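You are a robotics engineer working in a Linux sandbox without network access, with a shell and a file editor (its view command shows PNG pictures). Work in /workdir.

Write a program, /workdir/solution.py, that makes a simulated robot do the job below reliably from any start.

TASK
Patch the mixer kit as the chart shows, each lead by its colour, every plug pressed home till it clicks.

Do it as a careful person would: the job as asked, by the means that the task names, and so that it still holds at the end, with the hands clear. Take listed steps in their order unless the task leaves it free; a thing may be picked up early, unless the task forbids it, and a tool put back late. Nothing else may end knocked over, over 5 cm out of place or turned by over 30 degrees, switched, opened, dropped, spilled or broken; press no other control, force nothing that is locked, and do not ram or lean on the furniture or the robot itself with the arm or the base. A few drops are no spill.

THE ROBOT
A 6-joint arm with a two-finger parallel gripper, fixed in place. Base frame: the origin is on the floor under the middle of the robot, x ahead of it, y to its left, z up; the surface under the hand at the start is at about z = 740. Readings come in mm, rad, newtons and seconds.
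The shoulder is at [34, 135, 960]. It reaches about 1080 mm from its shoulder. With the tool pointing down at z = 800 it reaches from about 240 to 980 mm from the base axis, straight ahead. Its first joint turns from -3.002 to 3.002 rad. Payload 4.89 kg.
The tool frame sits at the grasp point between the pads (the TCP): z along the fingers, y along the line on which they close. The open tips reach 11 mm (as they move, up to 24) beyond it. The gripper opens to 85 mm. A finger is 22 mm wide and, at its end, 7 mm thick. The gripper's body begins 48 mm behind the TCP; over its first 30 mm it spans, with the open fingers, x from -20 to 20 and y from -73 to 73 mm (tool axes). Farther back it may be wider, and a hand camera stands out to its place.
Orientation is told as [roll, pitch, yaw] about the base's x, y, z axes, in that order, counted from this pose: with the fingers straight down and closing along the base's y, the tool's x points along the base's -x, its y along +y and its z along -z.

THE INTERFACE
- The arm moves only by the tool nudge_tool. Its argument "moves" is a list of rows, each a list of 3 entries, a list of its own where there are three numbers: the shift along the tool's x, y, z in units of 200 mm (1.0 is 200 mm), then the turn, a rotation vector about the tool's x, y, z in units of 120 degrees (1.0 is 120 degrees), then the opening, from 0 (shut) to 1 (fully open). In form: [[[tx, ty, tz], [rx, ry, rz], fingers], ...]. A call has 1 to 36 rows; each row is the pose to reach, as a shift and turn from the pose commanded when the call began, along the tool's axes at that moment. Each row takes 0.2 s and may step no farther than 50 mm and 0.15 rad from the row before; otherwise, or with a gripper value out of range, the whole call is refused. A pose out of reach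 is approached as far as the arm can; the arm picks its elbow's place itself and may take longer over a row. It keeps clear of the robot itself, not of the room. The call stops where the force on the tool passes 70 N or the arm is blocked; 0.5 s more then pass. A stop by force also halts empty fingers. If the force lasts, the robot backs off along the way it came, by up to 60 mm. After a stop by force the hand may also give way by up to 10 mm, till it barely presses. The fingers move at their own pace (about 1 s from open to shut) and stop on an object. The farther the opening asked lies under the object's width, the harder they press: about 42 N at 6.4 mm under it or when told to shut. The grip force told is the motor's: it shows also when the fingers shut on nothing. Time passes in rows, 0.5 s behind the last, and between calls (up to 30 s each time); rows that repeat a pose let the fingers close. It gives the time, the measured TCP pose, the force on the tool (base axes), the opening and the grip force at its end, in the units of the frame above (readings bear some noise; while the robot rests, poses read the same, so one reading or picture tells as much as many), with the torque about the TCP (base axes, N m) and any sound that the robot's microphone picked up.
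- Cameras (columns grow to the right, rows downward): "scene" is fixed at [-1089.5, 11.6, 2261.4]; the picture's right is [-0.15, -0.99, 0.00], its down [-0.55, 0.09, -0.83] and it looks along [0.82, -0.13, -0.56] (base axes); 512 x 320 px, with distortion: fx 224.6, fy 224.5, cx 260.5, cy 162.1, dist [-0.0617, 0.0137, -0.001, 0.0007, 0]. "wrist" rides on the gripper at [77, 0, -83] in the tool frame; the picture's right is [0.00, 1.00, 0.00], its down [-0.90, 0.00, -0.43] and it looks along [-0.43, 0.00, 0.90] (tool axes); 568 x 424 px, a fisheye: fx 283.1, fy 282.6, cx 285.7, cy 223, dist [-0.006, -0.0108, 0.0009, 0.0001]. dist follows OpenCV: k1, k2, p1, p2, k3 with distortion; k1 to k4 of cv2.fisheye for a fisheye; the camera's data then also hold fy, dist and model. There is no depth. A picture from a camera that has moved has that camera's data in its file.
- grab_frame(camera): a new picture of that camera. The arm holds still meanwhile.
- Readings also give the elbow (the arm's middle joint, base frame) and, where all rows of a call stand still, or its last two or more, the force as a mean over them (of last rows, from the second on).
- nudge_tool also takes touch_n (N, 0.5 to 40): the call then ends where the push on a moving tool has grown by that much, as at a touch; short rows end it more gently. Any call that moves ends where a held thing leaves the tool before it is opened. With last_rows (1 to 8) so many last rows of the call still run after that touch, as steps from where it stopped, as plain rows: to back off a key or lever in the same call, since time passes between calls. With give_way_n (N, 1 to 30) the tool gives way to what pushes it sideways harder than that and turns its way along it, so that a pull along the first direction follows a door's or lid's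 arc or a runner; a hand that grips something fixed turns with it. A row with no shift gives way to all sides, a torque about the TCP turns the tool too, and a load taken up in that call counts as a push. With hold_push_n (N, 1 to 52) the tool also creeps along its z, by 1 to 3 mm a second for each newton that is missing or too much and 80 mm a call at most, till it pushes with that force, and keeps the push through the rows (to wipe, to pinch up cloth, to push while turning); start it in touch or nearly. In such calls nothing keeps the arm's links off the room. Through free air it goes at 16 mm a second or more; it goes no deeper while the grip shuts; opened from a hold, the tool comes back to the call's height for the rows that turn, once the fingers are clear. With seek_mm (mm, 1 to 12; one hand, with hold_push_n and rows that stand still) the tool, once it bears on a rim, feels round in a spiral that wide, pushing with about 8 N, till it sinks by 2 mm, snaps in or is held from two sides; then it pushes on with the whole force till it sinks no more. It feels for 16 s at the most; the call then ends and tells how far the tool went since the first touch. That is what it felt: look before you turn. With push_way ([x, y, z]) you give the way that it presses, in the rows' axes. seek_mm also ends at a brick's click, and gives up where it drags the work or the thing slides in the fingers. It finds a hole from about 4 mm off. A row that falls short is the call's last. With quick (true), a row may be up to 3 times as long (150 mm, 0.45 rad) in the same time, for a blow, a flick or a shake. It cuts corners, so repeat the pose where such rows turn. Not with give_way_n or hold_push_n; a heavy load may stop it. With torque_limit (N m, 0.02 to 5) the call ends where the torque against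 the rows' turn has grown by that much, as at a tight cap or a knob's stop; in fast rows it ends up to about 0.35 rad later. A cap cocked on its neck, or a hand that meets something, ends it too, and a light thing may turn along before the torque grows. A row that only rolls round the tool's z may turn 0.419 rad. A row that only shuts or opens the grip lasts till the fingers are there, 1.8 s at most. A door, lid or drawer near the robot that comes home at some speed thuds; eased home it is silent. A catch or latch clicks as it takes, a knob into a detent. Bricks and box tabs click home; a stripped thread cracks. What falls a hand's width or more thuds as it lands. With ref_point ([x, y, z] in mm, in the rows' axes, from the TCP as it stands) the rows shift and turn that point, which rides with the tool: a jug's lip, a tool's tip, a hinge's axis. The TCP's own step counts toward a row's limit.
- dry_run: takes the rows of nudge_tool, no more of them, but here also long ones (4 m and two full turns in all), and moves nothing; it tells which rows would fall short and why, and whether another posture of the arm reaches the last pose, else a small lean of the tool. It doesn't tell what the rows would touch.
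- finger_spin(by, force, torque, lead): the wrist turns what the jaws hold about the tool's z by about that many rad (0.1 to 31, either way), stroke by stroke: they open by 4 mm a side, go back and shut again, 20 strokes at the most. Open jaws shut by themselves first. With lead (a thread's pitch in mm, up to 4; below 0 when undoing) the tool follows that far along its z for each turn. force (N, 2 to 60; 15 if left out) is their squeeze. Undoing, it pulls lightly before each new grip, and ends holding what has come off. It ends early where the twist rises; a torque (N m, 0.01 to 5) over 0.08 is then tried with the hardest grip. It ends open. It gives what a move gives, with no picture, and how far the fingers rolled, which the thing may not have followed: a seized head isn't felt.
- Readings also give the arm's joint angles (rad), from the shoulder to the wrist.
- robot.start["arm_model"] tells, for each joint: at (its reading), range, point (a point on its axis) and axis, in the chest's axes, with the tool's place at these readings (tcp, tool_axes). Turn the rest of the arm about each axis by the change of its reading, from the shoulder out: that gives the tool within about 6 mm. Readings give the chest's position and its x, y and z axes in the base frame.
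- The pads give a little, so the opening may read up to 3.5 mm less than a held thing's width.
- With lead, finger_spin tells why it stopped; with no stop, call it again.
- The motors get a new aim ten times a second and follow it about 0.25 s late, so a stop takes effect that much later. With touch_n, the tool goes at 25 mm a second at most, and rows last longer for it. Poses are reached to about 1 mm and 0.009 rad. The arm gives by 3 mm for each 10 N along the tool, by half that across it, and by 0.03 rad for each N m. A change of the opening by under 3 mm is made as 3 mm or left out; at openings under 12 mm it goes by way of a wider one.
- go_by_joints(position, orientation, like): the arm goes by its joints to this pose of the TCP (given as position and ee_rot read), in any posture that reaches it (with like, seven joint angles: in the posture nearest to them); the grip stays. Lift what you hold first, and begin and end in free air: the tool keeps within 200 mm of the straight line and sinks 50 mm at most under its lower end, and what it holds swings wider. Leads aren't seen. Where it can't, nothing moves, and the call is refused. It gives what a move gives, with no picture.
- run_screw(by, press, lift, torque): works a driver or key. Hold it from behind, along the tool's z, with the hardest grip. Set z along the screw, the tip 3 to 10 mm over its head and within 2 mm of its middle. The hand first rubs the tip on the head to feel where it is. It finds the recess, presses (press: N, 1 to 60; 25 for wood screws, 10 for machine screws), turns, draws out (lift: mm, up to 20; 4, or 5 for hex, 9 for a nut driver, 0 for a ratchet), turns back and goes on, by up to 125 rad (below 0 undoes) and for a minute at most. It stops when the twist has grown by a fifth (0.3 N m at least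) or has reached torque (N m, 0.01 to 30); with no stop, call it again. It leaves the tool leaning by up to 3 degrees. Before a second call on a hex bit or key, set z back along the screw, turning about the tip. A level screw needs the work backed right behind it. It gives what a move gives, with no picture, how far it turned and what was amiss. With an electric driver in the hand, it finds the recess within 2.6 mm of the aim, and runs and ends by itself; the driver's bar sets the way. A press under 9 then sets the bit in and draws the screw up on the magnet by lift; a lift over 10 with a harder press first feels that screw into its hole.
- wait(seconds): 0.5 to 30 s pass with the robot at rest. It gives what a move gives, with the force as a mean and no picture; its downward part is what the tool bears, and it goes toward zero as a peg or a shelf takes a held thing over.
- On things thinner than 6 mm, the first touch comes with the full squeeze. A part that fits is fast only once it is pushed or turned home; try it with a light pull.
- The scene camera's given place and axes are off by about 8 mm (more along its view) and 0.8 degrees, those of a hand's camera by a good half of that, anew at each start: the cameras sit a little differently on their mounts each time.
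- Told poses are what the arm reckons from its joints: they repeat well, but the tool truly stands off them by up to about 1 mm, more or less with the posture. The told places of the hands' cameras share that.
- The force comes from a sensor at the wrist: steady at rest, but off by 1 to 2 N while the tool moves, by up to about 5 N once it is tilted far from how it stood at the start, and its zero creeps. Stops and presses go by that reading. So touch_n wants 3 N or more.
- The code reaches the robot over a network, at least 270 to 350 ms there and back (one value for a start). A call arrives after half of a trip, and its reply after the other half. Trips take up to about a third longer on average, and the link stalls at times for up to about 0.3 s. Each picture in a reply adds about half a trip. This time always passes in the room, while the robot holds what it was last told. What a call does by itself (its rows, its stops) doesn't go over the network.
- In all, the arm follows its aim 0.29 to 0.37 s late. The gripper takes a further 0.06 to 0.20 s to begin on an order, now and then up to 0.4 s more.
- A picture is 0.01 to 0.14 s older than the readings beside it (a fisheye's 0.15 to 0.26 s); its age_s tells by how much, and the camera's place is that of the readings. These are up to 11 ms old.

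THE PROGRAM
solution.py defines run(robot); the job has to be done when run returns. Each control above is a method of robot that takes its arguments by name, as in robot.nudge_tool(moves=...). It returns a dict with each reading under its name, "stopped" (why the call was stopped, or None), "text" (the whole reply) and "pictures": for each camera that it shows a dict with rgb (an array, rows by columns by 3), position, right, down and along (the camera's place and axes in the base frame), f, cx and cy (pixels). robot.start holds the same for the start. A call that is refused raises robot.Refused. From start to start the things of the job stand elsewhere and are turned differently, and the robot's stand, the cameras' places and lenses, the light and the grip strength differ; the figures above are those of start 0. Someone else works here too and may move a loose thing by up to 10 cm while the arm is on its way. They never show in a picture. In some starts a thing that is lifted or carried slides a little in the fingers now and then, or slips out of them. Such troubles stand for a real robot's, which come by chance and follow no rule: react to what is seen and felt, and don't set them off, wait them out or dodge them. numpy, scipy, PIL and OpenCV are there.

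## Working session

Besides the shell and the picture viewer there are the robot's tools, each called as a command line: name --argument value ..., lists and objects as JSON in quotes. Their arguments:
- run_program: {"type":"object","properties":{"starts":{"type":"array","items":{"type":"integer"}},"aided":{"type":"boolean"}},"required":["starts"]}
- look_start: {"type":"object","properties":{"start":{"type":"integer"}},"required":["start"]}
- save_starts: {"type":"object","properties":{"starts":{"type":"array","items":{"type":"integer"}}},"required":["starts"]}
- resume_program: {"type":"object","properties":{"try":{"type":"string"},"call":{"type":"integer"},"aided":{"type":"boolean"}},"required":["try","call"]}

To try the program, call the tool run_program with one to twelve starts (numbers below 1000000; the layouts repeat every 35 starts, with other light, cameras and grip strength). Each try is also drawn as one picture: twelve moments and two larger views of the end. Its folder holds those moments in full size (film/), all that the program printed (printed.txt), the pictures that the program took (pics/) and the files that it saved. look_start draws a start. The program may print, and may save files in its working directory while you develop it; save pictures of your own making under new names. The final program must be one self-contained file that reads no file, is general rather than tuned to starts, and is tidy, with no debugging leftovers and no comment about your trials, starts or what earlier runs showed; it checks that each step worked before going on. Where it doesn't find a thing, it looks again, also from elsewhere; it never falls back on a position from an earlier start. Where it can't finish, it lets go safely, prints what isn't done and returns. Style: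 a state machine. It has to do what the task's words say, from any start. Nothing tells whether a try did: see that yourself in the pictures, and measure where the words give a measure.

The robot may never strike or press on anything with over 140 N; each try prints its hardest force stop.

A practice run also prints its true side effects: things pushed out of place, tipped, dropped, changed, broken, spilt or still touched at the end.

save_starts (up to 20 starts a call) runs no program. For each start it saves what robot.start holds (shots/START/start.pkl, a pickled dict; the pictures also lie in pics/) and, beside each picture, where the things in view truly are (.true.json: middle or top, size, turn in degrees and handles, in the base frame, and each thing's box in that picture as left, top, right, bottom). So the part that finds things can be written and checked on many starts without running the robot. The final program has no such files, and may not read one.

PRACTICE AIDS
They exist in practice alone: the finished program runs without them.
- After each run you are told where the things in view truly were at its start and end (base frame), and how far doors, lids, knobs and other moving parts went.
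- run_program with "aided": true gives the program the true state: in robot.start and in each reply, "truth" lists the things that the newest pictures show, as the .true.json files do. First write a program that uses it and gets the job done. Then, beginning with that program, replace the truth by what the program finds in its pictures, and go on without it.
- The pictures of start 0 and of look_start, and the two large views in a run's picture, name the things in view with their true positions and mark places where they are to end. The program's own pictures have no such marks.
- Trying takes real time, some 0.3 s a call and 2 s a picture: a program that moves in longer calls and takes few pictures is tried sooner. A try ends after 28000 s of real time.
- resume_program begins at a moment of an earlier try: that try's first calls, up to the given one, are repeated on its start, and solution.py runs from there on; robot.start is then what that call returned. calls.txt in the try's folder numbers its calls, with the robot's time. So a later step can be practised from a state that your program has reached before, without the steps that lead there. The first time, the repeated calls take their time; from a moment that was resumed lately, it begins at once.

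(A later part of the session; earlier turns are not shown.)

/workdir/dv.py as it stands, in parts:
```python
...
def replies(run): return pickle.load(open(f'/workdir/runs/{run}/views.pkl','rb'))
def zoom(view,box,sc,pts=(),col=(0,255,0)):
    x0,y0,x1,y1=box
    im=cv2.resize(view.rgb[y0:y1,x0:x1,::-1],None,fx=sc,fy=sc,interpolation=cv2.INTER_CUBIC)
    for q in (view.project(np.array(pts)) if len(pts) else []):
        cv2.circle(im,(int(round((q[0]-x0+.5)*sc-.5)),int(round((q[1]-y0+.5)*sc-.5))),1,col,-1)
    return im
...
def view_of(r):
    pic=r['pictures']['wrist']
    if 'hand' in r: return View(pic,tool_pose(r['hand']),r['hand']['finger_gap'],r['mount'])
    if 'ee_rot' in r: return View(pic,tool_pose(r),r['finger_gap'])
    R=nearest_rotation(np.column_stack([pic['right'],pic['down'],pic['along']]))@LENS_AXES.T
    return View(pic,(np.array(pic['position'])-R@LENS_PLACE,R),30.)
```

```bash
cd /workdir && cat src/40_room.py src/45_grasps.py src/50_hand.py
```

```text
# ---------------------------------------------------------------- keeping clear

# Blocks of the kit: from u, to u, from v, to v, height.
BOXES = np.array([(-30, 30, -35, 35, 40), (50, 110, -35, 35, 40), (130, 190, -35, 35, 40), (211, 281, -35, 35, 40),
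                  (302, 362, -35, 35, 40), (22, 310, 84, 160, 52)], float)
BLOCKS = np.vstack([BOXES, BOARD])
CANOPY = np.array([[-100.0, 460.0, -70.0, 200.0, 190.0]])
STAND_RADIUS, STAND_TOP = 235.0, 815.0


@functools.lru_cache(maxsize=None)
def hand_spheres(gap):
    """Spheres (x, y, z, radius in the tool frame) that cover the hand, the wrist and the camera."""
    half = gap / 2
    tip = math.sqrt(57.15 ** 2 - (half - 5) ** 2) - 33.15
    finger = [(x, half + 3.25, tip - z, 3.25) for x in (-7.75, 0, 7.75) for z in (3.25, 10)]
    finger += [(x, half + 6, tip - z, 6) for x in (-6, 6) for z in (17, 26)]
    finger += [(x, y, z, 12) for x in (-8, 8) for y, z in ((half + 9, -24), (half + 21, -36), (51, -64))]
    spheres = [(x, side * y, z, r) for x, y, z, r in finger for side in (-1, 1)]
    spheres += [(*(41 * heading(k * math.pi / 4))[:2], -96, 16) for k in range(8)]
    spheres += [(0, -20, -68, 24), (0, 20, -68, 24), (0, 0, -140, 50), (0, 0, -190, 50), (0, 0, -HAND_LENGTH, 72)]
    spheres += [(79, 0, -90, 24), (58, 0, -100, 18)]
    return np.array(spheres, float)


def arm_spheres(pose, joints):
    """Spheres (base frame) that cover the first wrist joint and the forearm, and those of the shoulder and upper arm."""
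    p, R = pose
    q0, side, link = arm_plane(p, R[:, 2])
    wrist = p - HAND_LENGTH * R[:, 2] - WRIST_LINK * link
    end = wrist - SIDE_OFFSET * side
    upper = UPPER_ARM * (math.cos(joints[1]) * UP + math.sin(joints[1]) * heading(q0))
    outer = [wrist] + [end + t * (SHOULDER + upper - end) for t in (0, 0.25, 0.5)]
    inner = [SHOULDER, SHOULDER - 100 * UP] + [SHOULDER + SIDE_OFFSET * side + t * upper for t in np.linspace(0, 1, 6)]
    return [np.array([[*point, 72.0] for point in points]) for points in (outer, inner)]


def placed(spheres, pose):
    return np.column_stack([pose[0] + spheres[:, :3] @ pose[1].T, spheres[:, 3]])


def gap_between(a, b):
    """Smallest gap between two sets of spheres."""
    if len(a) == 0 or len(b) == 0:
        return math.inf
    return float(np.min(np.linalg.norm(a[:, None, :3] - b[None, :, :3], axis=2) - a[:, 3:] - b[:, 3]))


def plug_spheres(plug):
    radius = (plug.shape["width"] + plug.shape["height"]) / 4
    return np.array([[*plug.along(x), r] for x, r in ((5, 4.5), (-6, radius), (-14, radius), (-22, radius), (-33, 4))])


def seated_plug(kit, socket, colour):
    return Plug(colour, kit.socket(socket), [kit.pose[3] + math.pi / 2, math.pi / 2, 0.0])


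class Room:
    """The things that the arm must not touch."""

    def __init__(self, kit):
        self.kit, self.chart = kit, None
        self.seated, self.seated_spheres = {}, np.zeros((0, 4))

    def block_gaps(self, points, blocks=BLOCKS):
        q = self.kit.local(points)[:, None]
        out = np.stack([np.maximum(blocks[:, 0] - q[..., 0], q[..., 0] - blocks[:, 1]),
                        np.maximum(blocks[:, 2] - q[..., 1], q[..., 1] - blocks[:, 3]), q[..., 2] - blocks[:, 4]], -1)
        return np.min(np.linalg.norm(np.maximum(out, 0), axis=-1) + np.minimum(out.max(axis=-1), 0), axis=1)

    def chart_gaps(self, points):
        """Distance from the chart's wedge, or from all the room that it may take while it is not located."""
        chart, half = self.chart, CHART_SIZE[0] / 2
        if chart is None:
            chart, half = Chart(*self.kit.world([160, 185, 0])[:2], self.kit.pose[3], self.kit.table), half + 110
        q = points - chart.foot
        out = np.column_stack([np.abs(q @ chart.across) - half, q @ cross(chart.across, chart.slope),
                               q[:, 2] - CHART_SIZE[1] * math.cos(CHART_LEAN)])
        return np.maximum(out.max(axis=1), np.linalg.norm(np.maximum(out[:, [0, 2]], 0), axis=1) + np.minimum(
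            out[:, [0, 2]].max(axis=1), 0)) - 8

    def clearance(self, pose, gap, canopy=False):
        """The arm's smallest gap to the kit, the chart and the table (mm); far below zero if out of reach."""
        joints = joints_for(*pose)
        if joints is None:
            return -1000.0
        hand, (forearm, upper_arm) = placed(hand_spheres(gap), pose), arm_spheres(pose, joints)
        spheres = np.vstack([hand, forearm])
        points, radii = spheres[:, :3], spheres[:, 3]
        gaps = [points[:, 2] - self.kit.table + np.where(radii < 10, 2.0, 0), self.chart_gaps(points),
                self.block_gaps(points, np.vstack([BLOCKS, CANOPY]) if canopy else BLOCKS),
                np.maximum(np.hypot(points[:, 0], points[:, 1]) - STAND_RADIUS, points[:, 2] - STAND_TOP)]
        return min(float(np.min(gaps - radii)), gap_between(hand, upper_arm), gap_between(spheres, self.seated_spheres))

    def seat(self, socket, colour):
        """Note a plug that stands in a socket; the stiff start of its cable counts with it."""
        self.seated[socket] = colour
        place = self.kit.socket(socket)
        column = [[*(place + z * UP), r] for z, r in ((8, 10), (21, 10), (35, 6), (44, 4))]
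        self.seated_spheres = np.vstack([self.seated_spheres, column])

    def support(self, point):
        """Height of what is under a point."""
        u, v, _ = self.kit.local(point)
        under = (BLOCKS[:, 0] < u) & (u < BLOCKS[:, 1]) & (BLOCKS[:, 2] < v) & (v < BLOCKS[:, 3])
        return self.kit.table + BLOCKS[under, 4].max(initial=0.0)

    def in_sight(self, eye, points):
        lines = points[:, None] + np.linspace(0.04, 0.6, 20)[:, None] * (eye - points)[:, None]
        return self.block_gaps(lines.reshape(-1, 3), BOXES).min() > 0

    def mask(self, view, colour):
        """The pixels in which the kit, the chart or a seated plug could pass for a loose plug of a colour."""
        t = np.linspace(0, 1, 9)
        square = np.array([(a, b) for a in t for b in t if a in (0, 1) or b in (0, 1)])
        boxes = {"black": BOXES, "blue": BOXES[3:4]}.get(colour, [])
        solids = [self.kit.world([(u0 - 2 + a * (u1 - u0 + 4), v0 - 2 + b * (v1 - v0 + 14), z)
                                  for a, b in square for z in (BOARD[4], top + 1)]) for u0, u1, v0, v1, top in boxes]
        for socket in (name for name, seated in self.seated.items() if seated == colour):
            solids.append(self.kit.socket(socket) + [13 * heading(a * 2 * math.pi) + z * UP for a in t for z in (0, 42)])
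        if self.chart is not None:
            solids.append(self.chart.at((square[:, 0] - 0.5) * CHART_SIZE[0], square[:, 1] * CHART_SIZE[1]))
        mask = np.zeros(view.rgb.shape[:2], np.uint8)
        for points in solids:
            cv2.fillConvexPoly(mask, cv2.convexHull(np.round(view.project(points)).astype(np.int32)), 1)
        return mask > 0


# ---------------------------------------------------------------- grasps

PAD_CORNER = np.array([-11.0, 0.0, 24.0])
PLUG_IN_TILTS = np.radians([60, 55, 50, 45])
MOVING_TILTS = np.radians([30, 15, 0, 45, -15])


class Grasp:
    """A hold on a lying plug from above, with the hand leaning back over the cable by tilt.

    With a tilt near 60 degrees the nose stands out beyond the fingers, so that it can be plugged in.
    A turned hand has its camera on the cable's side."""

    def __init__(self, plug, tilt, play=8.0, aside=0.0, turned=False, back=None):
        self.plug, self.tilt, self.manner = plug, tilt, (play, aside, turned, back)
        self.width = plug.shape["height" if plug.on_edge else "width"]
        height = plug.shape["width" if plug.on_edge else "height"]
        self.gap = self.width + 2 * play
        across = unit(cross(UP, plug.way))
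        top = cross(plug.way, across)
        R = np.column_stack([math.cos(tilt) * plug.way + math.sin(tilt) * top, -across,
                             math.sin(tilt) * plug.way - math.cos(tilt) * top])
        back = 5 + 22 * math.cos(tilt) if back is None else back
        corner = PAD_CORNER * [math.copysign(1, tilt + 1e-6), 1, 1]
        p = plug.along(-back + (22 if tilt < 0 else 0)) - (height / 2 - 1.2) * top - R @ corner
        self.pose = (p + aside * across, R * [-1, -1, 1] if turned else R)
        self.axes = self.pose[1].T @ np.column_stack([plug.way, across, top])
        self.face = self.pose[1].T @ (plug.face - p)

    def onto(self, plug):
        """The same grasp for a better measure of the plug."""
        return Grasp(plug, self.tilt, *self.manner)

    def taken_at(self, pose):
        """Note where the hand really closed; the fingers bring the plug to their middle."""
        self.face = pose[1].T @ (self.plug.face - pose[0]) * [1, 0, 1]

    def holding(self, face, way, top):
        """The tool's pose that puts the plug's face at a place, its nose along way and its upper side toward top."""
        R = np.column_stack([way, cross(top, way), top]) @ self.axes.T
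        return face - R @ self.face, R

    def plugged(self, socket, side, above=0.0):
        return self.holding(socket + above * UP, -UP, heading(side))


def backed_off(pose, distance):
    return pose[0] - distance * pose[1][:, 2], pose[1]


def raised(pose, height):
    return pose[0] + height * UP, pose[1]


def lifted(pose, level):
    return at_height(pose[0], max(pose[0][2], level)), pose[1]


def roomiest_grasp(room, plug, neighbours, tilt, turned=False, back=None):
    """The grasp with this tilt whose fingers keep best off the neighbours, and by how much; or None."""
    others = np.vstack([np.zeros((0, 4))] + [plug_spheres(other) for other in neighbours])
    best = None
    for play, aside in ((8, 0), (5, 0), (6, 3), (6, -3), (3, 0)):
        grasp = Grasp(plug, tilt, play, aside, turned, back)
        if min(room.clearance(raised(grasp.pose, up), grasp.gap) for up in (0, 25, 70)) < 0:
            continue
        spheres = hand_spheres(grasp.gap)
        free = gap_between(placed(spheres, grasp.pose), others)
        if best is None or free > best[1] + 1:
            best = (grasp, free)
        if free > 2:
            break
    return best


def plugging_sides(kit, plug):
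    """Bearings toward which the hand may lean as it plugs in: a flat plug has to lie along its slot."""
    if plug.kind == "bnc":
        return kit.pose[3] + np.arange(12) * math.pi / 6
    return kit.pose[3] + (0 if plug.on_edge else math.pi / 2) + np.array([0, math.pi])


def plan_plugging(room, plug, neighbours, socket, liked_side):
    """The best (cost, grasp, side) that takes a plug from where it lies into a socket, or None."""
    place, plans = room.kit.socket(socket), []
    for tilt in PLUG_IN_TILTS:
        grasp, free = roomiest_grasp(room, plug, neighbours, tilt) or (None, -math.inf)
        if free < -1:
            continue
        for side in plugging_sides(room.kit, plug):
            if min(room.clearance(grasp.plugged(place, side, up), grasp.gap) for up in (0, 30, 70, 120)) > 0:
                plans.append((abs(wrap(side - liked_side)) + 4 * (PLUG_IN_TILTS[0] - tilt) + 0.2 * max(0, 2 - free),
                              grasp, side))
    return min(plans, key=lambda plan: plan[0], default=None)


def plan_moving(room, plug, neighbours, socket, liked_side, tether):
    """The best (cost, grasp, plug as laid) that brings a plug to where it can be taken for plugging in, or None."""
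    kit = room.kit
    grasps = []
    for rank, (tilt, turned) in enumerate(itertools.product(MOVING_TILTS, (False, True))):
        grasp, free = roomiest_grasp(room, plug, neighbours, tilt, turned, 15 + 11 * math.cos(tilt)) or (None, None)
        if grasp is not None:
            grasps.append((0.05 * rank + 0.3 * max(0, 2 - free), grasp))
    start = kit.local(plug.face)
    anchor = kit.local(kit.socket(tether or socket))
    from_left = start[0] < anchor[0] if tether is None else LAND[plug.colour] > 0
    spots = []
    for u, v, swing in itertools.product((0, -50, 50, -100, 100), (-170, -130, -210), (0, 0.4, -0.4, math.pi)):
        laid = Plug(plug.colour, kit.world([anchor[0] + u, v, plug.shape["height"] / 2]),
                    [kit.pose[3] + swing + (0 if from_left else math.pi), 0, plug.angles[2]])
        crowd = min([np.linalg.norm(other.middle - laid.middle) for other in neighbours], default=100)
        spots.append((abs(u) / 100 + abs(v + (170 if tether else 130)) / 100 + abs(swing) + max(0, 70 - crowd) / 15, laid))
    for cost, laid in sorted(spots, key=lambda spot: spot[0]):
        if plan_plugging(room, laid, neighbours, socket, liked_side) is None:
            continue
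        for extra, grasp in sorted(grasps, key=lambda item: item[0]):
            pose = grasp.holding(laid.face, laid.way, UP)
            if min(room.clearance(raised(pose, up), grasp.gap) for up in (0, 70)) > 0:
                return cost + extra, grasp, laid
    return None


# ---------------------------------------------------------------- moving the hand

FULL_GAP, LOOK_GAP = 85.0, 30.0


class Hand:
    """The robot's controls in terms of poses in the base frame."""

    def __init__(self, robot):
        self.robot = robot
        self.reply = robot.start
        self.gap = self.reply["finger_gap"]
        self.mount = np.zeros(6)

    @property
    def pose(self):
        return tool_pose(self.reply)

    @property
    def force(self):
        return np.array(self.reply.get("mean force", self.reply["wrist_force"]), float)

    @property
    def width(self):
        return self.reply["finger_gap"]

    @property
    def clicked(self):
        return any(word in str(self.reply.get("heard", "")) for word in ("snap", "click"))

    def follow(self, poses, gap=None, **options):
        """Run through the poses; False if the robot stopped on the way or fell short."""
        self.gap = self.gap if gap is None else gap
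        for i in range(0, len(poses), 36):
            p0, R0 = self.pose
            moves = [[(R0.T @ (p - p0) / 200).tolist(), (rotvec_of(R0.T @ R) / math.radians(120)).tolist(),
                      min(1.0, self.gap / FULL_GAP)] for p, R in poses[i:i + 36]]
            self.reply = self.robot.nudge_tool(moves=moves, **options)
            if self.reply["stopped"] or np.linalg.norm(self.pose[0] - poses[i:i + 36][-1][0]) > 5:
                return False
        return True

    def go(self, *goals, gap=None, step=40.0, **options):
        poses = [self.pose]
        for goal in goals:
            poses += between(poses[-1], goal, step=step)
        return self.follow(poses[1:], gap, **options)

    def shift(self, by, **options):
        p, R = self.pose
        return self.go((p + by, R), **options)

    def grip(self, gap):
        self.follow([self.pose], gap)

    def press_down(self, force, shifts=np.zeros((8, 3)), **options):
        """Bear down with a force while the hand goes through some level shifts."""
        p, R = self.pose
        self.follow([(p + shift, R) for shift in shifts], hold_push_n=force, push_way=(-R[2]).tolist(), **options)

    def look(self):
        return View(self.robot.grab_frame(camera="wrist")["pictures"]["wrist"], self.pose, self.width, self.mount)
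```

```bash
cd /workdir && cat src/60_job.py dev_tail.py dev_note.py dv.py build.sh
```

```text
# ---------------------------------------------------------------- the job

SEARCH_STATIONS = ((-170, 110), (500, 110), (160, -120), (-130, -110), (450, -110), (-330, 60), (660, 60), (160, 110))
SKY = 235.0


class Job:
    """The state machine: each state is a method that returns the next state, or None at the end."""

    def __init__(self, robot):
        self.hand = Hand(robot)
        self.kit = self.room = None
        self.routes = {}
        self.last_seen = {}
        self.attempts = collections.Counter()
        self.colour = self.socket = self.plug = self.grasp = self.side = self.laid = self.view = None
        self.neighbours, self.close_views = [], []
        self.picture = robot.start.get("pictures", {}).get("wrist")

    # ---- ways of moving and looking

    def clear_path(self, goals, open_air=()):
        """The poses through the goals, or None; the legs in open_air also keep above the leads."""
        poses, gap = [self.hand.pose], round(max(self.hand.width, self.hand.gap))
        least = min(-1.0, self.room.clearance(poses[0], gap) - 2)
        for leg, goal in enumerate(goals):
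            part = between(poses[-1], goal)
            canopy = leg in open_air and bool(self.room.seated)
            if any(self.room.clearance(pose, gap, canopy) < (-1.0 if leg else least) for pose in part):
                return None
            poses += part
        return poses[1:]

    def travel(self, goal, gap=None, sky=SKY):
        """Go to a pose through free air: straight if that is clear, else up, across and down."""
        start, sky = self.hand.pose, self.kit.table + sky
        home = viewing_pose(self.kit.world([160, -40, 0]), 400, self.front)
        ways = [([lifted(start, sky), lifted(goal, sky), goal], [1]),
                ([raised(start, 60), lifted(goal, sky), goal], [1]), ([lifted(start, sky), raised(goal, 60), goal], [1]),
                ([lifted(start, sky), home, lifted(goal, sky), goal], [1, 2]),
                ([raised(start, 60), home, raised(goal, 60), goal], []), ([home, raised(goal, 60), goal], [])]
        if start[0][2] > self.kit.table + 75:
            ways.insert(0, ([goal], [0]) if goal[0][2] > self.kit.table + 75 else ([raised(goal, 45), goal], [0]))
        self.hand.gap = self.hand.gap if gap is None else gap
        for goals, open_air in ways:
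            poses = self.clear_path(goals, open_air)
            if poses is not None:
                return self.hand.follow(poses)
        return False

    def look_at(self, target, distance, sides, slant, points=None):
        """A picture of a target from the first of the sides that the arm can get to, or None."""
        for extra, side in itertools.product((0, 50), sides):
            pose = viewing_pose(target, distance + extra, side, slant)
            if points is not None and not self.room.in_sight(pose[0] + pose[1] @ LENS_PLACE, points):
                continue
            if self.room.clearance(pose, LOOK_GAP, canopy=bool(self.room.seated)) > 5 and self.travel(pose, LOOK_GAP):
                return self.hand.look()
        return None

    @property
    def front(self):
        return self.kit.pose[3] - math.pi / 2

    def loose_plugs(self, view, centre, reach):
        return [(score, plug) for colour in LEADS
                for score, plug in spot_plugs(view, colour, self.kit, centre, reach, hidden=self.room.mask(view, colour))]

    # ---- states

    def find_kit(self):
        hand = self.hand
        view = View(hand.robot.start["pictures"]["wrist"], hand.pose, hand.width)
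        for spare in ([600, 200], [550, -100], [450, 450], [700, 100], [600, 200]):
            outline = board_outline(view)
            middle = at_height(spare, TABLE_GUESS) if outline is None else outline[0]
            hand.go(viewing_pose(middle, 400, bearing(middle) + math.pi), gap=LOOK_GAP)
            view = hand.look()
            outline = board_outline(view)
            if outline is None:
                continue
            middle, _, angle = outline
            side = angle - math.copysign(math.pi / 2, heading(angle + math.pi / 2) @ middle)
            hand.go(viewing_pose(middle, 330, side))
            self.view = hand.look()
            self.kit = recognise_kit(self.view)
            if self.kit is not None:
                self.room = Room(self.kit)
                return self.calibrate
            view = self.view
        return None

    def calibrate(self):
        views = [self.view]
        for u, distance, side, slant in ((110, 225, -1.2, 0.25), (160, 200, 0, 0), (160, 230, 0, 0.55), (220, 225, 1.2, 0.25)):
            views.append(self.look_at(self.kit.world([u, 50, 45]), distance, [self.front + side], slant))
        views = [view for view in views if view is not None]
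        for reach in (12.0, 3.0):
            sightings = sight_sockets(views, self.kit, reach)
            self.kit, self.hand.mount, miss = fit_kit(sightings, self.kit, self.hand.mount)
        self.room.kit = self.kit
        note("kit", self.kit.pose, miss, len(sightings))
        return self.read_chart

    def read_chart(self):
        view = self.look_at(self.kit.world([160, 320, 130]), 330, [self.front], 0.7)
        self.room.chart, colours = locate_chart(view, self.kit)
        self.routes = {"red": ["CAMERA A", "IN 2"], "yellow": ["CAMERA B", "IN 3"], "blue": ["CAMERA C", "IN 1"],
                       "green": ["ROUTER", "NETWORK"], "black": ["ENCODER", "PROGRAM"]}
        return self.next_plug

    def next_plug(self):
        for colour in ORDER:
            for socket in self.routes[colour]:
                if socket not in self.room.seated and self.attempts[socket] < 4:
                    self.colour, self.socket = colour, socket
                    self.attempts[socket] += 1
                    note("=====", colour, socket)
                    return self.search
                if socket not in self.room.seated:
                    return None
        return None

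    def plan(self, plug, neighbours):
        """(cost, grasp, side to lean to or None, plug as laid or None), or None."""
        liked = self.kit.pose[3] + math.radians(LIKED[self.socket])
        plan = plan_plugging(self.room, plug, neighbours, self.socket, liked)
        if plan is not None:
            return plan[0] + np.linalg.norm(plug.face - self.kit.socket(self.socket)) / 200, plan[1], plan[2], None
        plan = plan_moving(self.room, plug, neighbours, self.socket, liked, self.tether)
        return plan and (plan[0] + 20, plan[1], None, plan[2])

    def search(self):
        stations = [self.kit.world([u, v, 0]) for u, v in SEARCH_STATIONS]
        if self.colour in self.last_seen:
            known = at_height(self.last_seen[self.colour], self.kit.table)
            stations = [known] + sorted(stations, key=lambda station: np.linalg.norm(station - known))
        for station in stations:
            view = self.look_at(station, 360, self.front + np.array([0, 0.8, -0.8, 1.6, -1.6]), 0.1)
            if view is None:
                continue
            found = [plug for score, plug in self.loose_plugs(view, station, 280) if score > 0.7]
            self.last_seen.update({plug.colour: plug.middle for plug in found[::-1]})
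            plans = [(self.plan(plug, [other for other in found if other is not plug]), plug)
                     for plug in found if plug.colour == self.colour]
            plans = [(plan[0], plug) for plan, plug in plans if plan is not None]
            note("search", self.kit.local(station), [self.kit.local(p.middle)[:2].round() for p in found if p.colour == self.colour], [c for c, _ in plans])
            if plans:
                self.view, self.plug = view, min(plans, key=lambda item: item[0])[1]
                self.neighbours = [other for other in found if other is not self.plug]
                return self.measure
        return self.next_plug

    def side_view(self, plug, side):
        """A close picture of a lying plug from its left (1) or right (-1), or None."""
        across, points = heading(plug.angles[0] + side * math.pi / 2), plug.along(np.array([4.0, -14.0, -42.0])) + 4 * UP
        lens_sides = plug.angles[0] + np.array([0, 0.6, 1.3, 2.0, 2.6, -0.5]) * side
        for (aside, height), lens_side in itertools.product(((105, 205), (115, 260), (55, 230), (60, 300)), lens_sides):
            slant = max(0.0, math.atan2(aside * across @ heading(lens_side), height))
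            pose = viewing_pose(plug.middle, 0.0, lens_side, slant)
            pose = (pose[0] + aside * across + height * UP, pose[1])
            sight = View(self.picture, pose, 0.0, self.hand.mount)
            if (sight.shows(points).all() and self.room.in_sight(sight.place, points)
                    and self.room.clearance(pose, LOOK_GAP, bool(self.room.seated)) > 0 and self.travel(pose, LOOK_GAP)):
                return self.hand.look()
        return None

    def measure(self):
        self.close_views = [view for view in (self.side_view(self.plug, side) for side in (1, -1)) if view is not None]
        if self.close_views:
            plug = level_by_parallax(self.plug, self.view, self.close_views)
            self.plug, share = fit_plug([self.view] + self.close_views, plug, 0.05)
            note("measured", share, len(self.close_views), plug=self.plug)
            plan = self.plan(self.plug, self.neighbours) if share > 0.5 else None
            if plan is not None:
                _, self.grasp, self.side, self.laid = plan
                return self.pick_up
        return self.next_plug

    def pick_up(self):
        hand = self.hand
        note("grasp", math.degrees(self.grasp.tilt), self.grasp.gap, self.side and math.degrees(wrap(self.side - self.kit.pose[3])))
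        if not self.travel(raised(self.grasp.pose, 25), self.grasp.gap):
            note("travel failed")
            return self.next_plug
        view = hand.look()
        plug, share = fit_plug([view], self.plug, 2.0)
        note("pregrasp", share, plug.face - self.plug.face)
        if share < 0.3 or np.linalg.norm(plug.middle - self.plug.middle) > 4:
            return self.next_plug
        self.plug = settled(fit_plug(self.close_views + [view], self.plug, 0.05)[0], self.kit.table)
        grasp = self.grasp = self.grasp.onto(self.plug)
        if not hand.go(raised(grasp.pose, 8), grasp.pose, step=8, touch_n=4):
            note("touched", hand.pose[0] - grasp.pose[0])
            hand.shift(1.0 * UP)
        hand.grip(0)
        grasp.taken_at(hand.pose)
        note("gripped", hand.width, hand.reply["grasp_force"], plug=self.plug)
        if abs(hand.width - grasp.width) > 2.5:
            hand.grip(grasp.gap)
            hand.shift(60 * UP)
            return self.next_plug
        return self.lay_down if self.side is None else self.carry

    @property
    def tether(self):
        """The socket that holds the other end of the lead in hand, if any."""
        return next((name for name in self.routes[self.colour] if name in self.room.seated), None)

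    def land_free_end(self, holding, spot):
        """Lift the lead till it hangs, and lower it so that its free plug comes to lie on a spot.

        holding(face) is the hand's pose for a place of the held plug."""
        start, table = self.hand.pose, self.kit.table
        here = start[0] + start[1] @ self.grasp.face
        for height, drawn_in in itertools.product((480, 430, 380), (0.0, 0.2, 0.4, 0.7)):
            top = at_height(here + drawn_in * (spot - here), table + height)
            goals = [raised(start, 50), holding(top)] + [holding(at_height(spot, table + z)) for z in (height, 72)]
            poses = self.clear_path(goals)
            if poses is not None:
                note("hang", height, drawn_in)
                return self.hand.follow(poses)
        note("no hang path")
        return True

    def lay_down(self):
        hand, laid = self.hand, self.laid
        pose = self.grasp.holding(laid.face, laid.way, UP)
        if self.tether is None:
            self.land_free_end(lambda face: self.grasp.holding(face, laid.way, UP), laid.face - 70 * self.kit.v)
        low_way = self.clear_path([raised(pose, 15)]) if self.tether is None else None
        if hand.follow(low_way) if low_way else self.travel(raised(pose, 15)):
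            hand.go(raised(pose, -2), step=6, touch_n=4)
        self.last_seen[self.colour] = laid.middle
        hand.grip(self.grasp.gap)
        hand.shift(60 * UP)
        note("laid", self.kit.local(laid.middle), snap=self)
        return self.next_plug

    def carry(self):
        place = self.kit.socket(self.socket)
        if self.tether is None:
            way = LAND[self.colour] * self.kit.u
            spot = at_height(place + 25 * way - 185 * self.kit.v, self.kit.table)
            self.land_free_end(lambda face: self.grasp.holding(face, -UP, way), spot)
            self.last_seen[self.colour] = spot
        hover = self.grasp.plugged(place, self.side, self.plug.shape["nose"] + 25)
        low_way = self.clear_path([hover]) if self.tether is None else None
        if not (self.hand.follow(low_way) if low_way else self.travel(hover)):
            note("carry failed", self.hand.reply["text"])
            self.hand.grip(self.grasp.gap)
            return self.next_plug
        self.hand.look()
        note("hover", self.hand.width, grasp=self.grasp)
        return self.plug_in

    def face_offset(self):
        """Where the held plug's face is, from the socket's mouth."""
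        p, R = self.hand.pose
        return p + R @ self.grasp.face - self.kit.socket(self.socket)

    def plug_in(self):
        hand, nose, lean = self.hand, self.plug.shape["nose"], heading(self.side)
        place = self.kit.socket(self.socket)
        hand.go(self.grasp.plugged(place, self.side, nose + 3), step=12, touch_n=5)
        hand.go(self.grasp.plugged(place, self.side, 2), step=1.5, touch_n=6)
        note("direct", self.face_offset() @ self.kit.axes)
        if self.face_offset()[2] > nose - 2:
            hand.press_down(7, np.zeros((3, 3)), seek_mm=5)
            note("seek", self.face_offset() @ self.kit.axes, str(hand.reply["stopped"])[17:50])
        if self.face_offset()[2] < nose - 1.5:
            back = -(self.face_offset() @ lean) * lean
            sway = np.outer([0, 1, 1, 0, -1, -1, 0, 0], lean)
            for force, shifts in ((14, np.outer(np.minimum(np.arange(1, 9) / 3, 1), 0.7 * back)), (20, 0 * sway), (26, 0 * sway), (26, 2 * sway), (32, 3.5 * sway), (38, 0 * sway), (44, 0 * sway)):
                if hand.clicked or self.face_offset()[2] < -3:
                    break
                hand.press_down(force, shifts)
                note(" push", force, self.face_offset() @ self.kit.axes, hand.force @ self.kit.axes, hand.reply.get("heard"))
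        clicked = hand.clicked
        if clicked:
            self.room.seat(self.socket, self.colour)
        hand.grip(self.grasp.width + 14)
        hand.go(backed_off(hand.pose, 50))
        hand.go(lifted(hand.pose, self.kit.table + SKY))
        note("released", clicked, snap=self)
        return self.next_plug if clicked else None


def run(robot):
    state = Job(robot).find_kit
    while state is not None:
        state = state()


ORDER = ["green", "black", "yellow", "red", "blue"]
LAND = {"red": -1, "yellow": -1, "blue": -1, "green": -1, "black": -1}
LIKED = {"CAMERA A": 180, "CAMERA B": 180, "CAMERA C": -90, "ENCODER": -90, "ROUTER": -90,
         "IN 1": 180, "IN 2": 180, "IN 3": 180, "PROGRAM": -90, "NETWORK": -90}
RESUME = None
KEEP = ("next_plug", "carry", "plug_in", "lay_down")
HOOKS = {}


import pickle, time as _time
np.set_printoptions(precision=1, suppress=True, linewidth=200)
DEV = {"n": 0, "truth": [], "views": []}
_look = Hand.look
def _dev_look(self):
    r = self.robot.grab_frame(camera="wrist")
    DEV["truth"] = r.get("truth", []); DEV["hand"] = self
    r["hand"] = self.reply; r["mount"] = self.mount; r["call"] = self.robot.n
    DEV["views"].append(r)
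    return View(r["pictures"]["wrist"], self.pose, self.width, self.mount)
Hand.look = _dev_look
def _fmt(a):
    if isinstance(a, (float, np.floating)): return f"{a:.2f}"
    if isinstance(a, (list, tuple)): return "[" + " ".join(_fmt(x) for x in a) + "]"
    return str(a)
def _true(colour, mid):
    T = [t for t in DEV["truth"] if t["name"] == colour + " plug"]
    return min(T, key=lambda t: np.linalg.norm(np.array(t["centre"]) - mid), default=None)
def note(*a, plug=None, grasp=None, snap=None):
    s = " ".join(_fmt(x) for x in a)
    if grasp is not None:
        p, R = DEV["hand"].pose
        way = R @ grasp.axes[:, 0]; c = p + R @ grasp.face + way * (grasp.plug.shape["nose"] - 40) / 2
        t = _true(grasp.plug.colour, c)
        if t: s += f" | inhand err(way,across,top) {(np.array(t['centre']) - c) @ R @ grasp.axes} tilt {t['tilt']}"
    if plug is not None:
        c = plug.along((plug.shape["nose"] - 40) / 2); t = _true(plug.colour, c)
        s += f" ang {np.degrees(plug.angles)} z {plug.middle[2]:.1f}"
        if t: s += f" | err {(c - t['centre']) @ plug.axes} true yaw {t['yaw'] + 90} tilt {t['tilt']}"
    if snap is not None and SNAP:
        j = snap; k = j.kit
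        v = j.look_at(k.world([160, 70, 0]), 470, [j.front], 0.15)
        if v is not None:
            im = np.clip(v.sample(grid(k.world([160, 0, 30]), k.u, -k.v, 440, 290, 2.0)), 0, 255).astype(np.uint8)[:, :, ::-1].copy()
            cv2.putText(im, f"{j.colour} {j.socket} {a[0]}", (3, 14), 0, 0.5, (0, 0, 255)); cv2.imwrite(f"snap{DEV['n']:02d}.png", im); DEV["n"] += 1
    print(f"{DEV['hand'].reply['time']:.0f}s #{len(DEV['views'])}" if "hand" in DEV else "", s, flush=True)
SNAP = True
class _Counting:
    def __init__(s, r, n): s.r, s.n, s.start, s.Refused = r, n, r.start, r.Refused
    def __getattr__(s, k):
        def f(**kw):
            s.n += 1
            return getattr(s.r, k)(**kw)
        return f
class _P(pickle.Pickler):
    def persistent_id(s, o):
        if isinstance(o, _Counting): return "ROBOT"
        if isinstance(o, type) and globals().get(o.__name__) is o: return o.__name__
class _U(pickle.Unpickler):
    def persistent_load(s, i): return s.robot if i == "ROBOT" else globals()[i]
def run(robot):
    import glob
    robot = _Counting(robot, RESUME[1] if RESUME else 0)
    if RESUME:
        f = sorted(glob.glob(f"/workdir/runs/{RESUME[0]}/st{RESUME[1]:03d}_*.pkl"))[0]
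        u = _U(open(f, "rb")); u.robot = robot; name, job = u.load(); job.hand.reply = robot.start; DEV["hand"] = job.hand
        for k, v in Job(robot).__dict__.items(): job.__dict__.setdefault(k, v)
    else:
        job = Job(robot); name = "find_kit"
    state = getattr(job, name)
    try:
        k = 0
        while state is not None:
            if state.__name__ in KEEP:
                k += 1
                with open(f"st{robot.n:03d}_{k:03d}_{state.__name__}.pkl", "wb") as f: _P(f).dump((state.__name__, job))
            if state.__name__ in HOOKS: state = HOOKS[state.__name__](job)
            else: state = state()
    finally:
        pickle.dump(DEV["views"], open("views.pkl", "wb"))
        print("\n" * 1500 + "END", len(job.room.seated) if job.room else None)
import pickle,glob,re,sys
for f in sorted(glob.glob('/workdir/src/*.py')): exec(compile(open(f).read(),f,'exec'))
np.set_printoptions(precision=2,suppress=True,linewidth=160)
STARTS=[0,1,2,3,4,8,11,15,18,20,30,31]
def survey(s):
    D=dict(pickle.load(open(f'/workdir/runs/009_start{s}/survey.pkl','rb')))
    return {k:view_of(r) for k,r in D.items()},D
def calib(V):
    kit=recognise_kit(V['o2'])
    if kit is None: return None
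    mount=np.zeros(6); vs=[V[k] for k in ('o2','c1','c2','c3','c4')]
    for reach in (12.,3.):
        S=sight_sockets(vs,kit,reach); kit,mount,miss=fit_kit(S,kit,mount)
        for v in V.values(): v.remount(mount)
    return kit,mount,miss,S
class _U(pickle.Unpickler):
    def persistent_load(s,i): return None if i=="ROBOT" else globals()[i]
def job(pat): return _U(open(sorted(glob.glob('/workdir/runs/'+pat))[0],'rb')).load()[1]
def replies(run): return pickle.load(open(f'/workdir/runs/{run}/views.pkl','rb'))
def zoom(view,box,sc,pts=(),col=(0,255,0)):
    x0,y0,x1,y1=box
    im=cv2.resize(view.rgb[y0:y1,x0:x1,::-1],None,fx=sc,fy=sc,interpolation=cv2.INTER_CUBIC)
    for q in (view.project(np.array(pts)) if len(pts) else []):
        cv2.circle(im,(int(round((q[0]-x0+.5)*sc-.5)),int(round((q[1]-y0+.5)*sc-.5))),1,col,-1)
    return im
def note(*a,**k): pass

def view_of(r):
    pic=r['pictures']['wrist']
    if 'hand' in r: return View(pic,tool_pose(r['hand']),r['hand']['finger_gap'],r['mount'])
    if 'ee_rot' in r: return View(pic,tool_pose(r),r['finger_gap'])
    R=nearest_rotation(np.column_stack([pic['right'],pic['down'],pic['along']]))@LENS_AXES.T
    return View(pic,(np.array(pic['position'])-R@LENS_PLACE,R),30.)
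#!/bin/bash
cd /workdir
if [ "$1" = final ]; then cat src/*.py | grep -v '^\s*note(' > solution.py; else cat src/*.py dev_tail.py dev_note.py > solution.py; fi
python -c "import ast;ast.parse(open('solution.py').read())" && wc -l solution.py
```

```bash
cd /workdir && ls runs/018_start30 runs/018_start0 && cat runs/018_start30/printed.txt | grep -v '^$' | cut -c1-260; echo; cat runs/018_start0/printed.txt | grep -v '^$' | cut -c1-260; cat show.py
```

```text
runs/018_start0:
calls.txt
film
film.png
pics
printed.txt
snap00.png
snap01.png
solution.py
st014_001_next_plug.pkl
st026_002_carry.pkl
st029_003_plug_in.pkl
st038_004_next_plug.pkl
st048_005_carry.pkl
st050_006_plug_in.pkl
views.pkl

runs/018_start30:
calls.txt
film
film.png
pics
printed.txt
snap00.png
snap01.png
snap02.png
snap03.png
solution.py
st014_001_next_plug.pkl
st026_002_carry.pkl
st028_003_plug_in.pkl
st036_004_next_plug.pkl
st051_005_carry.pkl
st053_006_plug_in.pkl
st062_007_next_plug.pkl
st073_008_lay_down.pkl
st081_009_next_plug.pkl
st091_010_carry.pkl
st093_011_plug_in.pkl
views.pkl
17s #6 kit [546.5 106.  740.4   4.7] 0.27 36
21s #7 ===== green ROUTER
24s #8 search [-170.  110.    0.] [] []
31s #9 search [500. 110.   0.] [[513.  19.] [504. -20.]] [0.86 0.82]
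39s #11 measured 0.89 2 ang [457.1   0.1   1.3] z 746.4 | err [-1.  -0.8  0.4] true yaw 97.0 tilt 90
39s #11 grasp 60.00 31.00 -90.00
42s #12 pregrasp 0.89 [-0.1 -0.6 -0.1]
46s #12 gripped 14.80 39.10 ang [456.9  -0.   -5.1] z 746.9 | err [-1.2 -0.8  0.8] true yaw 97.0 tilt 90
46s #12 no hang path
51s #13 hover 15.10 | inhand err(way,across,top) [ 1.6 -0.6 -0.2] tilt 3
56s #13 direct [0.3 0.1 8. ]
58s #13  push 14 [0.5 0.1 3.4] [-2.4 -4.3  9.9] snap
67s #14 released True
67s #14 ===== green NETWORK
71s #15 search [ 307. -185.    0.] [] []
74s #16 search [ 160. -120.    0.] [] []
78s #17 search [ 450. -110.    0.] [[420. 105.]] [0.74]
88s #19 measured 0.91 2 ang [373.4   1.    3.4] z 747.4 | err [-0.1 -0.9  0.4] true yaw 14.0 tilt 87
88s #19 grasp 60.00 31.00 -90.00
94s #20 pregrasp 0.90 [-0.5  0.7 -0.1]
96s #20 touched [-0.1 -0.9  3.1]
99s #20 gripped 15.10 38.80 ang [374.    0.    3.8] z 746.9 | err [ 0.  -0.1 -0.1] true yaw 14.0 tilt 87
107s #21 hover 15.10 | inhand err(way,across,top) [ 0.9 -0.3  1.2] tilt 3
111s #21 direct [-0.5 -0.4  9.3]
114s #21  push 14 [-0.3 -0.3  7.1] [-4.4 -3.1 13.2] None
116s #21  push 20 [-0.1  0.1  1.4] [-4.6 -3.1 15.7] snap
123s #22 released True
123s #22 ===== black ENCODER
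127s #23 search [468. 128.   0.] [[444. 133.]] [20.05]
136s #25 measured 0.58 2 ang [324.3  11.7  -6.1] z 747.5 | err [ 1.5  1.  -0.8] true yaw -37.0 tilt 80
136s #25 grasp 30.00 36.00 None
140s #26 pregrasp 0.60 [ 0.8 -2.   0. ]
142s #26 touched [0.  0.  9.1]
145s #26 gripped 19.90 39.00 ang [323.5  10.3   3.4] z 748.1 | err [ 1.7  0.4 -0.4] true yaw -37.0 tilt 80
145s #26 hang 480 0.40
166s #27 laid [ 260. -130.    6.]
166s #27 ===== black ENCODER
168s #28 search [ 260. -130.    0.] [[ 287. -318.] [ 261. -132.]] [1.64 0.68]
177s #30 measured 0.86 2 ang [444.2   8.5  -1.9] z 746.9 | err [-1.2 -0.1 -1. ] true yaw 84.0 tilt 82
177s #30 grasp 60.00 36.00 -90.00
183s #31 pregrasp 0.68 [ 0.1 -0.4 -0.1]
187s #31 gripped 19.90 39.00 ang [444.2   9.6   0.5] z 746.8 | err [-1.3 -0.1 -1.1] true yaw 84.0 tilt 82
187s #31 no hang path
192s #32 hover 19.90 | inhand err(way,across,top) [ 1.1 -1.   1. ] tilt 2
196s #32 direct [-0.2 -0.5 10.1]
203s #32 seek [1.  2.3 7.7]  it sank and bears again, or is h
210s #33 released False
END 2

18s #6 kit [416.2 495.9 739.4   5.5] 0.21 36
22s #7 ===== green ROUTER
26s #8 search [-170.  110.    0.] [] []
32s #9 search [500. 110.   0.] [[472.   0.] [454.  40.]] [1.71 20.00]
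40s #11 measured 0.93 2 ang [520.1   0.   -0.9] z 746.4 | err [-0.2 -0.4  0.4] true yaw 160.0 tilt 90
40s #11 grasp 45.00 31.00 -90.00
43s #12 pregrasp 0.94 [ 0.5 -0.3 -0.1]
48s #12 gripped 14.80 41.50 ang [520.   -0.   -1.5] z 745.9 | err [-0.4 -0.3 -0.1] true yaw 160.0 tilt 90
48s #12 hang 480 0.00
58s #13 hover 14.80 | inhand err(way,across,top) [ 0.5  0.5 -0.9] tilt 1
63s #13 direct [-0.5  0.9 10.9]
65s #13  push 14 [-0.   0.7  5.6] [ 1.6  0.4 11.4] None
68s #13  push 20 [-0.1  0.7  0.8] [ 1.7 -0.1 16.3] snap
75s #14 released True
75s #14 ===== green NETWORK
78s #15 search [ 307. -185.    0.] [[ 275. -195.]] [1.67]
84s #17 measured 0.98 2 ang [552.7  -0.2   0.5] z 745.7 | err [ 0.1 -0.2 -0.3] true yaw 13.0 tilt 90
84s #17 grasp 60.00 31.00 -90.00
90s #18 pregrasp 0.91 [-0.5 -0.4 -0.1]
94s #18 gripped 14.80 42.10 ang [552.5  -0.   -2.6] z 745.9 | err [ 0.3 -0.  -0.1] true yaw 13.0 tilt 90
100s #19 hover 15.10 | inhand err(way,across,top) [-0.6  0.  -2.1] tilt 21
104s #19 direct [ 0.1  0.3 12. ]
122s #19 seek [-5.7  0.2  9.7] 
124s #19  push 14 [-5.8  0.5  9.8] [ 1.1 -5.7 13.8] None
127s #19  push 20 [-5.8  1.4  9. ] [ 1.3 -3.8 18.7] None
129s #19  push 26 [-5.8  3.   8.1] [ 0.3 -1.6 24.6] None
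132s #19  push 26 [-5.8  3.7  7.4] [ 1.1  2.5 23.7] None
134s #19  push 32 [-5.9  5.1  6.1] [ 1.   5.  30.8] None
137s #19  push 38 [-5.9  5.9  5.5] [ 0.3  4.3 36.2] None
138s #19  push 44 [-6.2  6.  -4.8] [-0.1  8.9 36.7] None
146s #20 released False
END 1
import sys,pickle,cv2,numpy as np
# show.py out cols scale files...
out,cols,sc=sys.argv[1],int(sys.argv[2]),float(sys.argv[3])
ims=[]
for f in sys.argv[4:]:
    crop=None
    if ':' in f: f,c=f.split(':'); crop=list(map(int,c.split(',')))
    if f.endswith('pkl'):
        d=pickle.load(open(f,'rb')); d=d.get('pictures',{'w':d}); im=list(d.values())[-1]['rgb'][:,:,::-1]
    else: im=cv2.imread(f)
    if crop: im=im[crop[1]:crop[3],crop[0]:crop[2]]
    im=cv2.resize(im,None,fx=sc,fy=sc,interpolation=cv2.INTER_CUBIC)
    cv2.putText(im,f.split('/')[-1][:-4],(3,14),0,0.5,(0,255,255),1)
    ims.append(im)
h=max(i.shape[0] for i in ims);w=max(i.shape[1] for i in ims)
ims=[cv2.copyMakeBorder(i,0,h-i.shape[0],0,w-i.shape[1],0) for i in ims]
while len(ims)%cols: ims.append(ims[0]*0)
cv2.imwrite(out,np.vstack([np.hstack(ims[i:i+cols]) for i in range(0,len(ims),cols)]))
```

View /workdir/start0/pics/000_wrist.png

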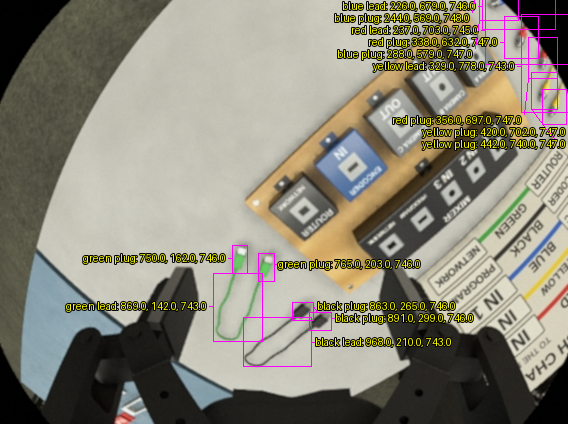

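```bash
cd /workdir && python show.py v/a.png 3 1 runs/018_start30/snap0*.png runs/018_start0/snap0*.png
```

```text
(no output)
```

View /workdir/v/a.png

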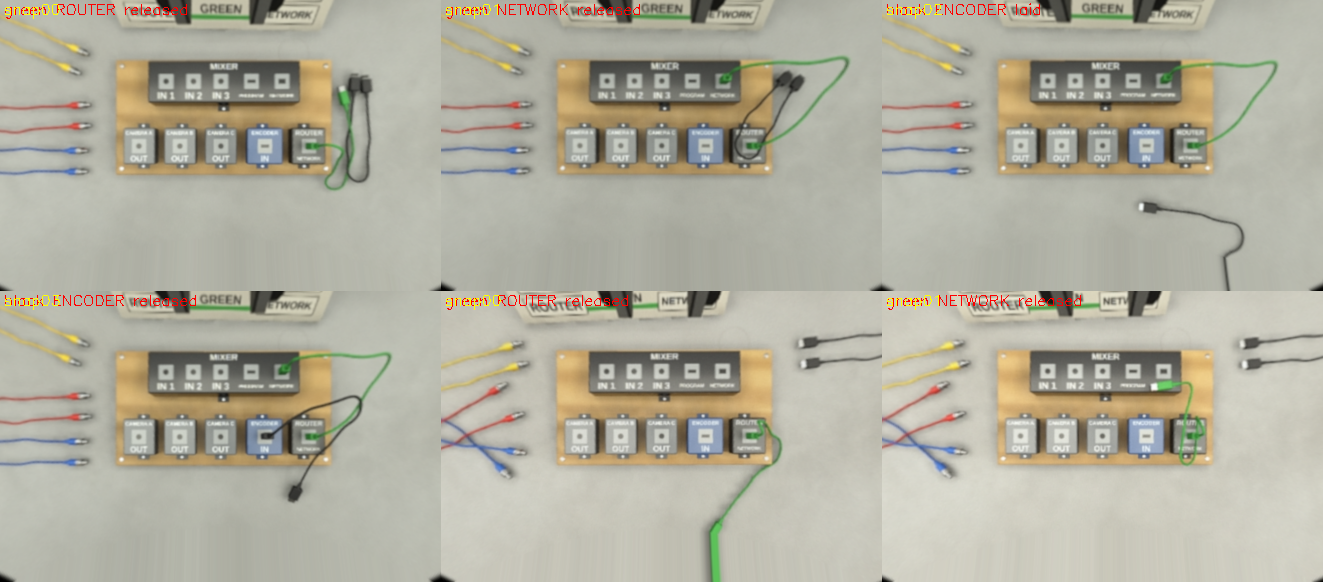

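```bash
cd /workdir && cat > t1.py <<'E'
exec(open('dv.py').read())
ims=[]
for run,idx in (('018_start0',(12,18)),('018_start30',(12,20,31))):
    R=replies(run)
    for i in idx:
        v=view_of(R[i]); ims.append(zoom(v,(215,150,355,400),2.4))
cv2.imwrite('v/a.png',np.hstack(ims))
print(R[12]['truth'][0], R[12].keys(), R[12]['hand'].keys())
E
python t1.py
```

```text
{'name': 'red lead', 'centre': [603.0, 361.0, 743.0], 'corners': [[630.0, 269.0, 747.0], [618.0, 436.0, 742.0], [582.0, 438.0, 742.0], [586.0, 267.0, 747.0]], 'top_z': 747.0} dict_keys(['stopped', 'text', 'taken', 'truth', 'pictures', 'hand', 'mount', 'call']) dict_keys(['stopped', 'text', 'time', 'position', 'ee_rot', 'wrist_force', 'ft_torque', 'finger_gap', 'grasp_force', 'joint angles', 'elbow', "joints allow a turn about the tool's z of", 'chest position', 'chest axes', 'truth', 'pictures'])
```

View /workdir/v/a.png

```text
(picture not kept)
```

```bash
cd /workdir
cat > t1.py <<'E'
exec(open('dv.py').read())
import os
ims=[]
for f in sorted(glob.glob('runs/01*/views.pkl')):
    run=f.split('/')[1]
    R=replies(run)
    for i,r in enumerate(R):
        if 'hand' in r and r['hand']['finger_gap']<22:
            v=view_of(r); p,Rm=v.pose
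            T=[t for t in r['truth'] if t['name'].endswith('plug')]
            t=min(T,key=lambda t:np.linalg.norm(np.array(t['centre'])-p-Rm@[0,0,20]))
            print(run,i,r['call'],t['name'],t['tilt'],t['yaw'],(np.array(t['centre'])-p)@Rm, round(math.degrees(math.asin(-Rm[2,2]))))
            im=zoom(v,(235,150,335,370),1.9); cv2.putText(im,f"{run[1:3]}.{i} t{t['tilt']}",(2,14),0,0.5,(0,255,255)); ims.append(im)
print(t)
while len(ims)%10: ims.append(ims[0]*0)
cv2.imwrite('v/a.png',np.vstack([np.hstack(ims[i:i+10]) for i in range(0,len(ims),10)]))
E
python t1.py
```

```text
017_start0 11 26 red plug 1 -145.0 [-5.31 -0.11 20.98] 60
017_start0 29 80 red plug 2 -180.0 [-7.52 -0.15 21.9 ] 60
017_start0 35 102 yellow plug 1 -135.0 [-6.06 -0.56 21.87] 60
017_start30 11 26 red plug 4 -178.0 [-5.06  0.69 21.63] 60
017_start30 17 49 red plug 4 -134.0 [-4.46  0.02 22.84] 55
017_start30 23 69 yellow plug 1 180.0 [-5.39  0.23 22.42] 60
018_start0 12 29 green plug 1 134.0 [-3.07 -0.47 26.6 ] 45
018_start0 18 50 green plug 21 -43.0 [-7.02 -0.01 24.29] 60
018_start30 12 28 green plug 3 89.0 [-4.87  0.63 24.9 ] 60
018_start30 20 53 green plug 3 89.0 [-6.81  0.31 26.07] 60
018_start30 31 93 black plug 2 89.0 [-5.49  0.96 22.9 ] 60
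{'name': 'black plug', 'centre': [544.0, -139.0, 829.0], 'size': [20.0, 12.0, 49.0], 'yaw': 89.0, 'tilt': 2, 'foot_top_z': [804.0, 854.0]}
```

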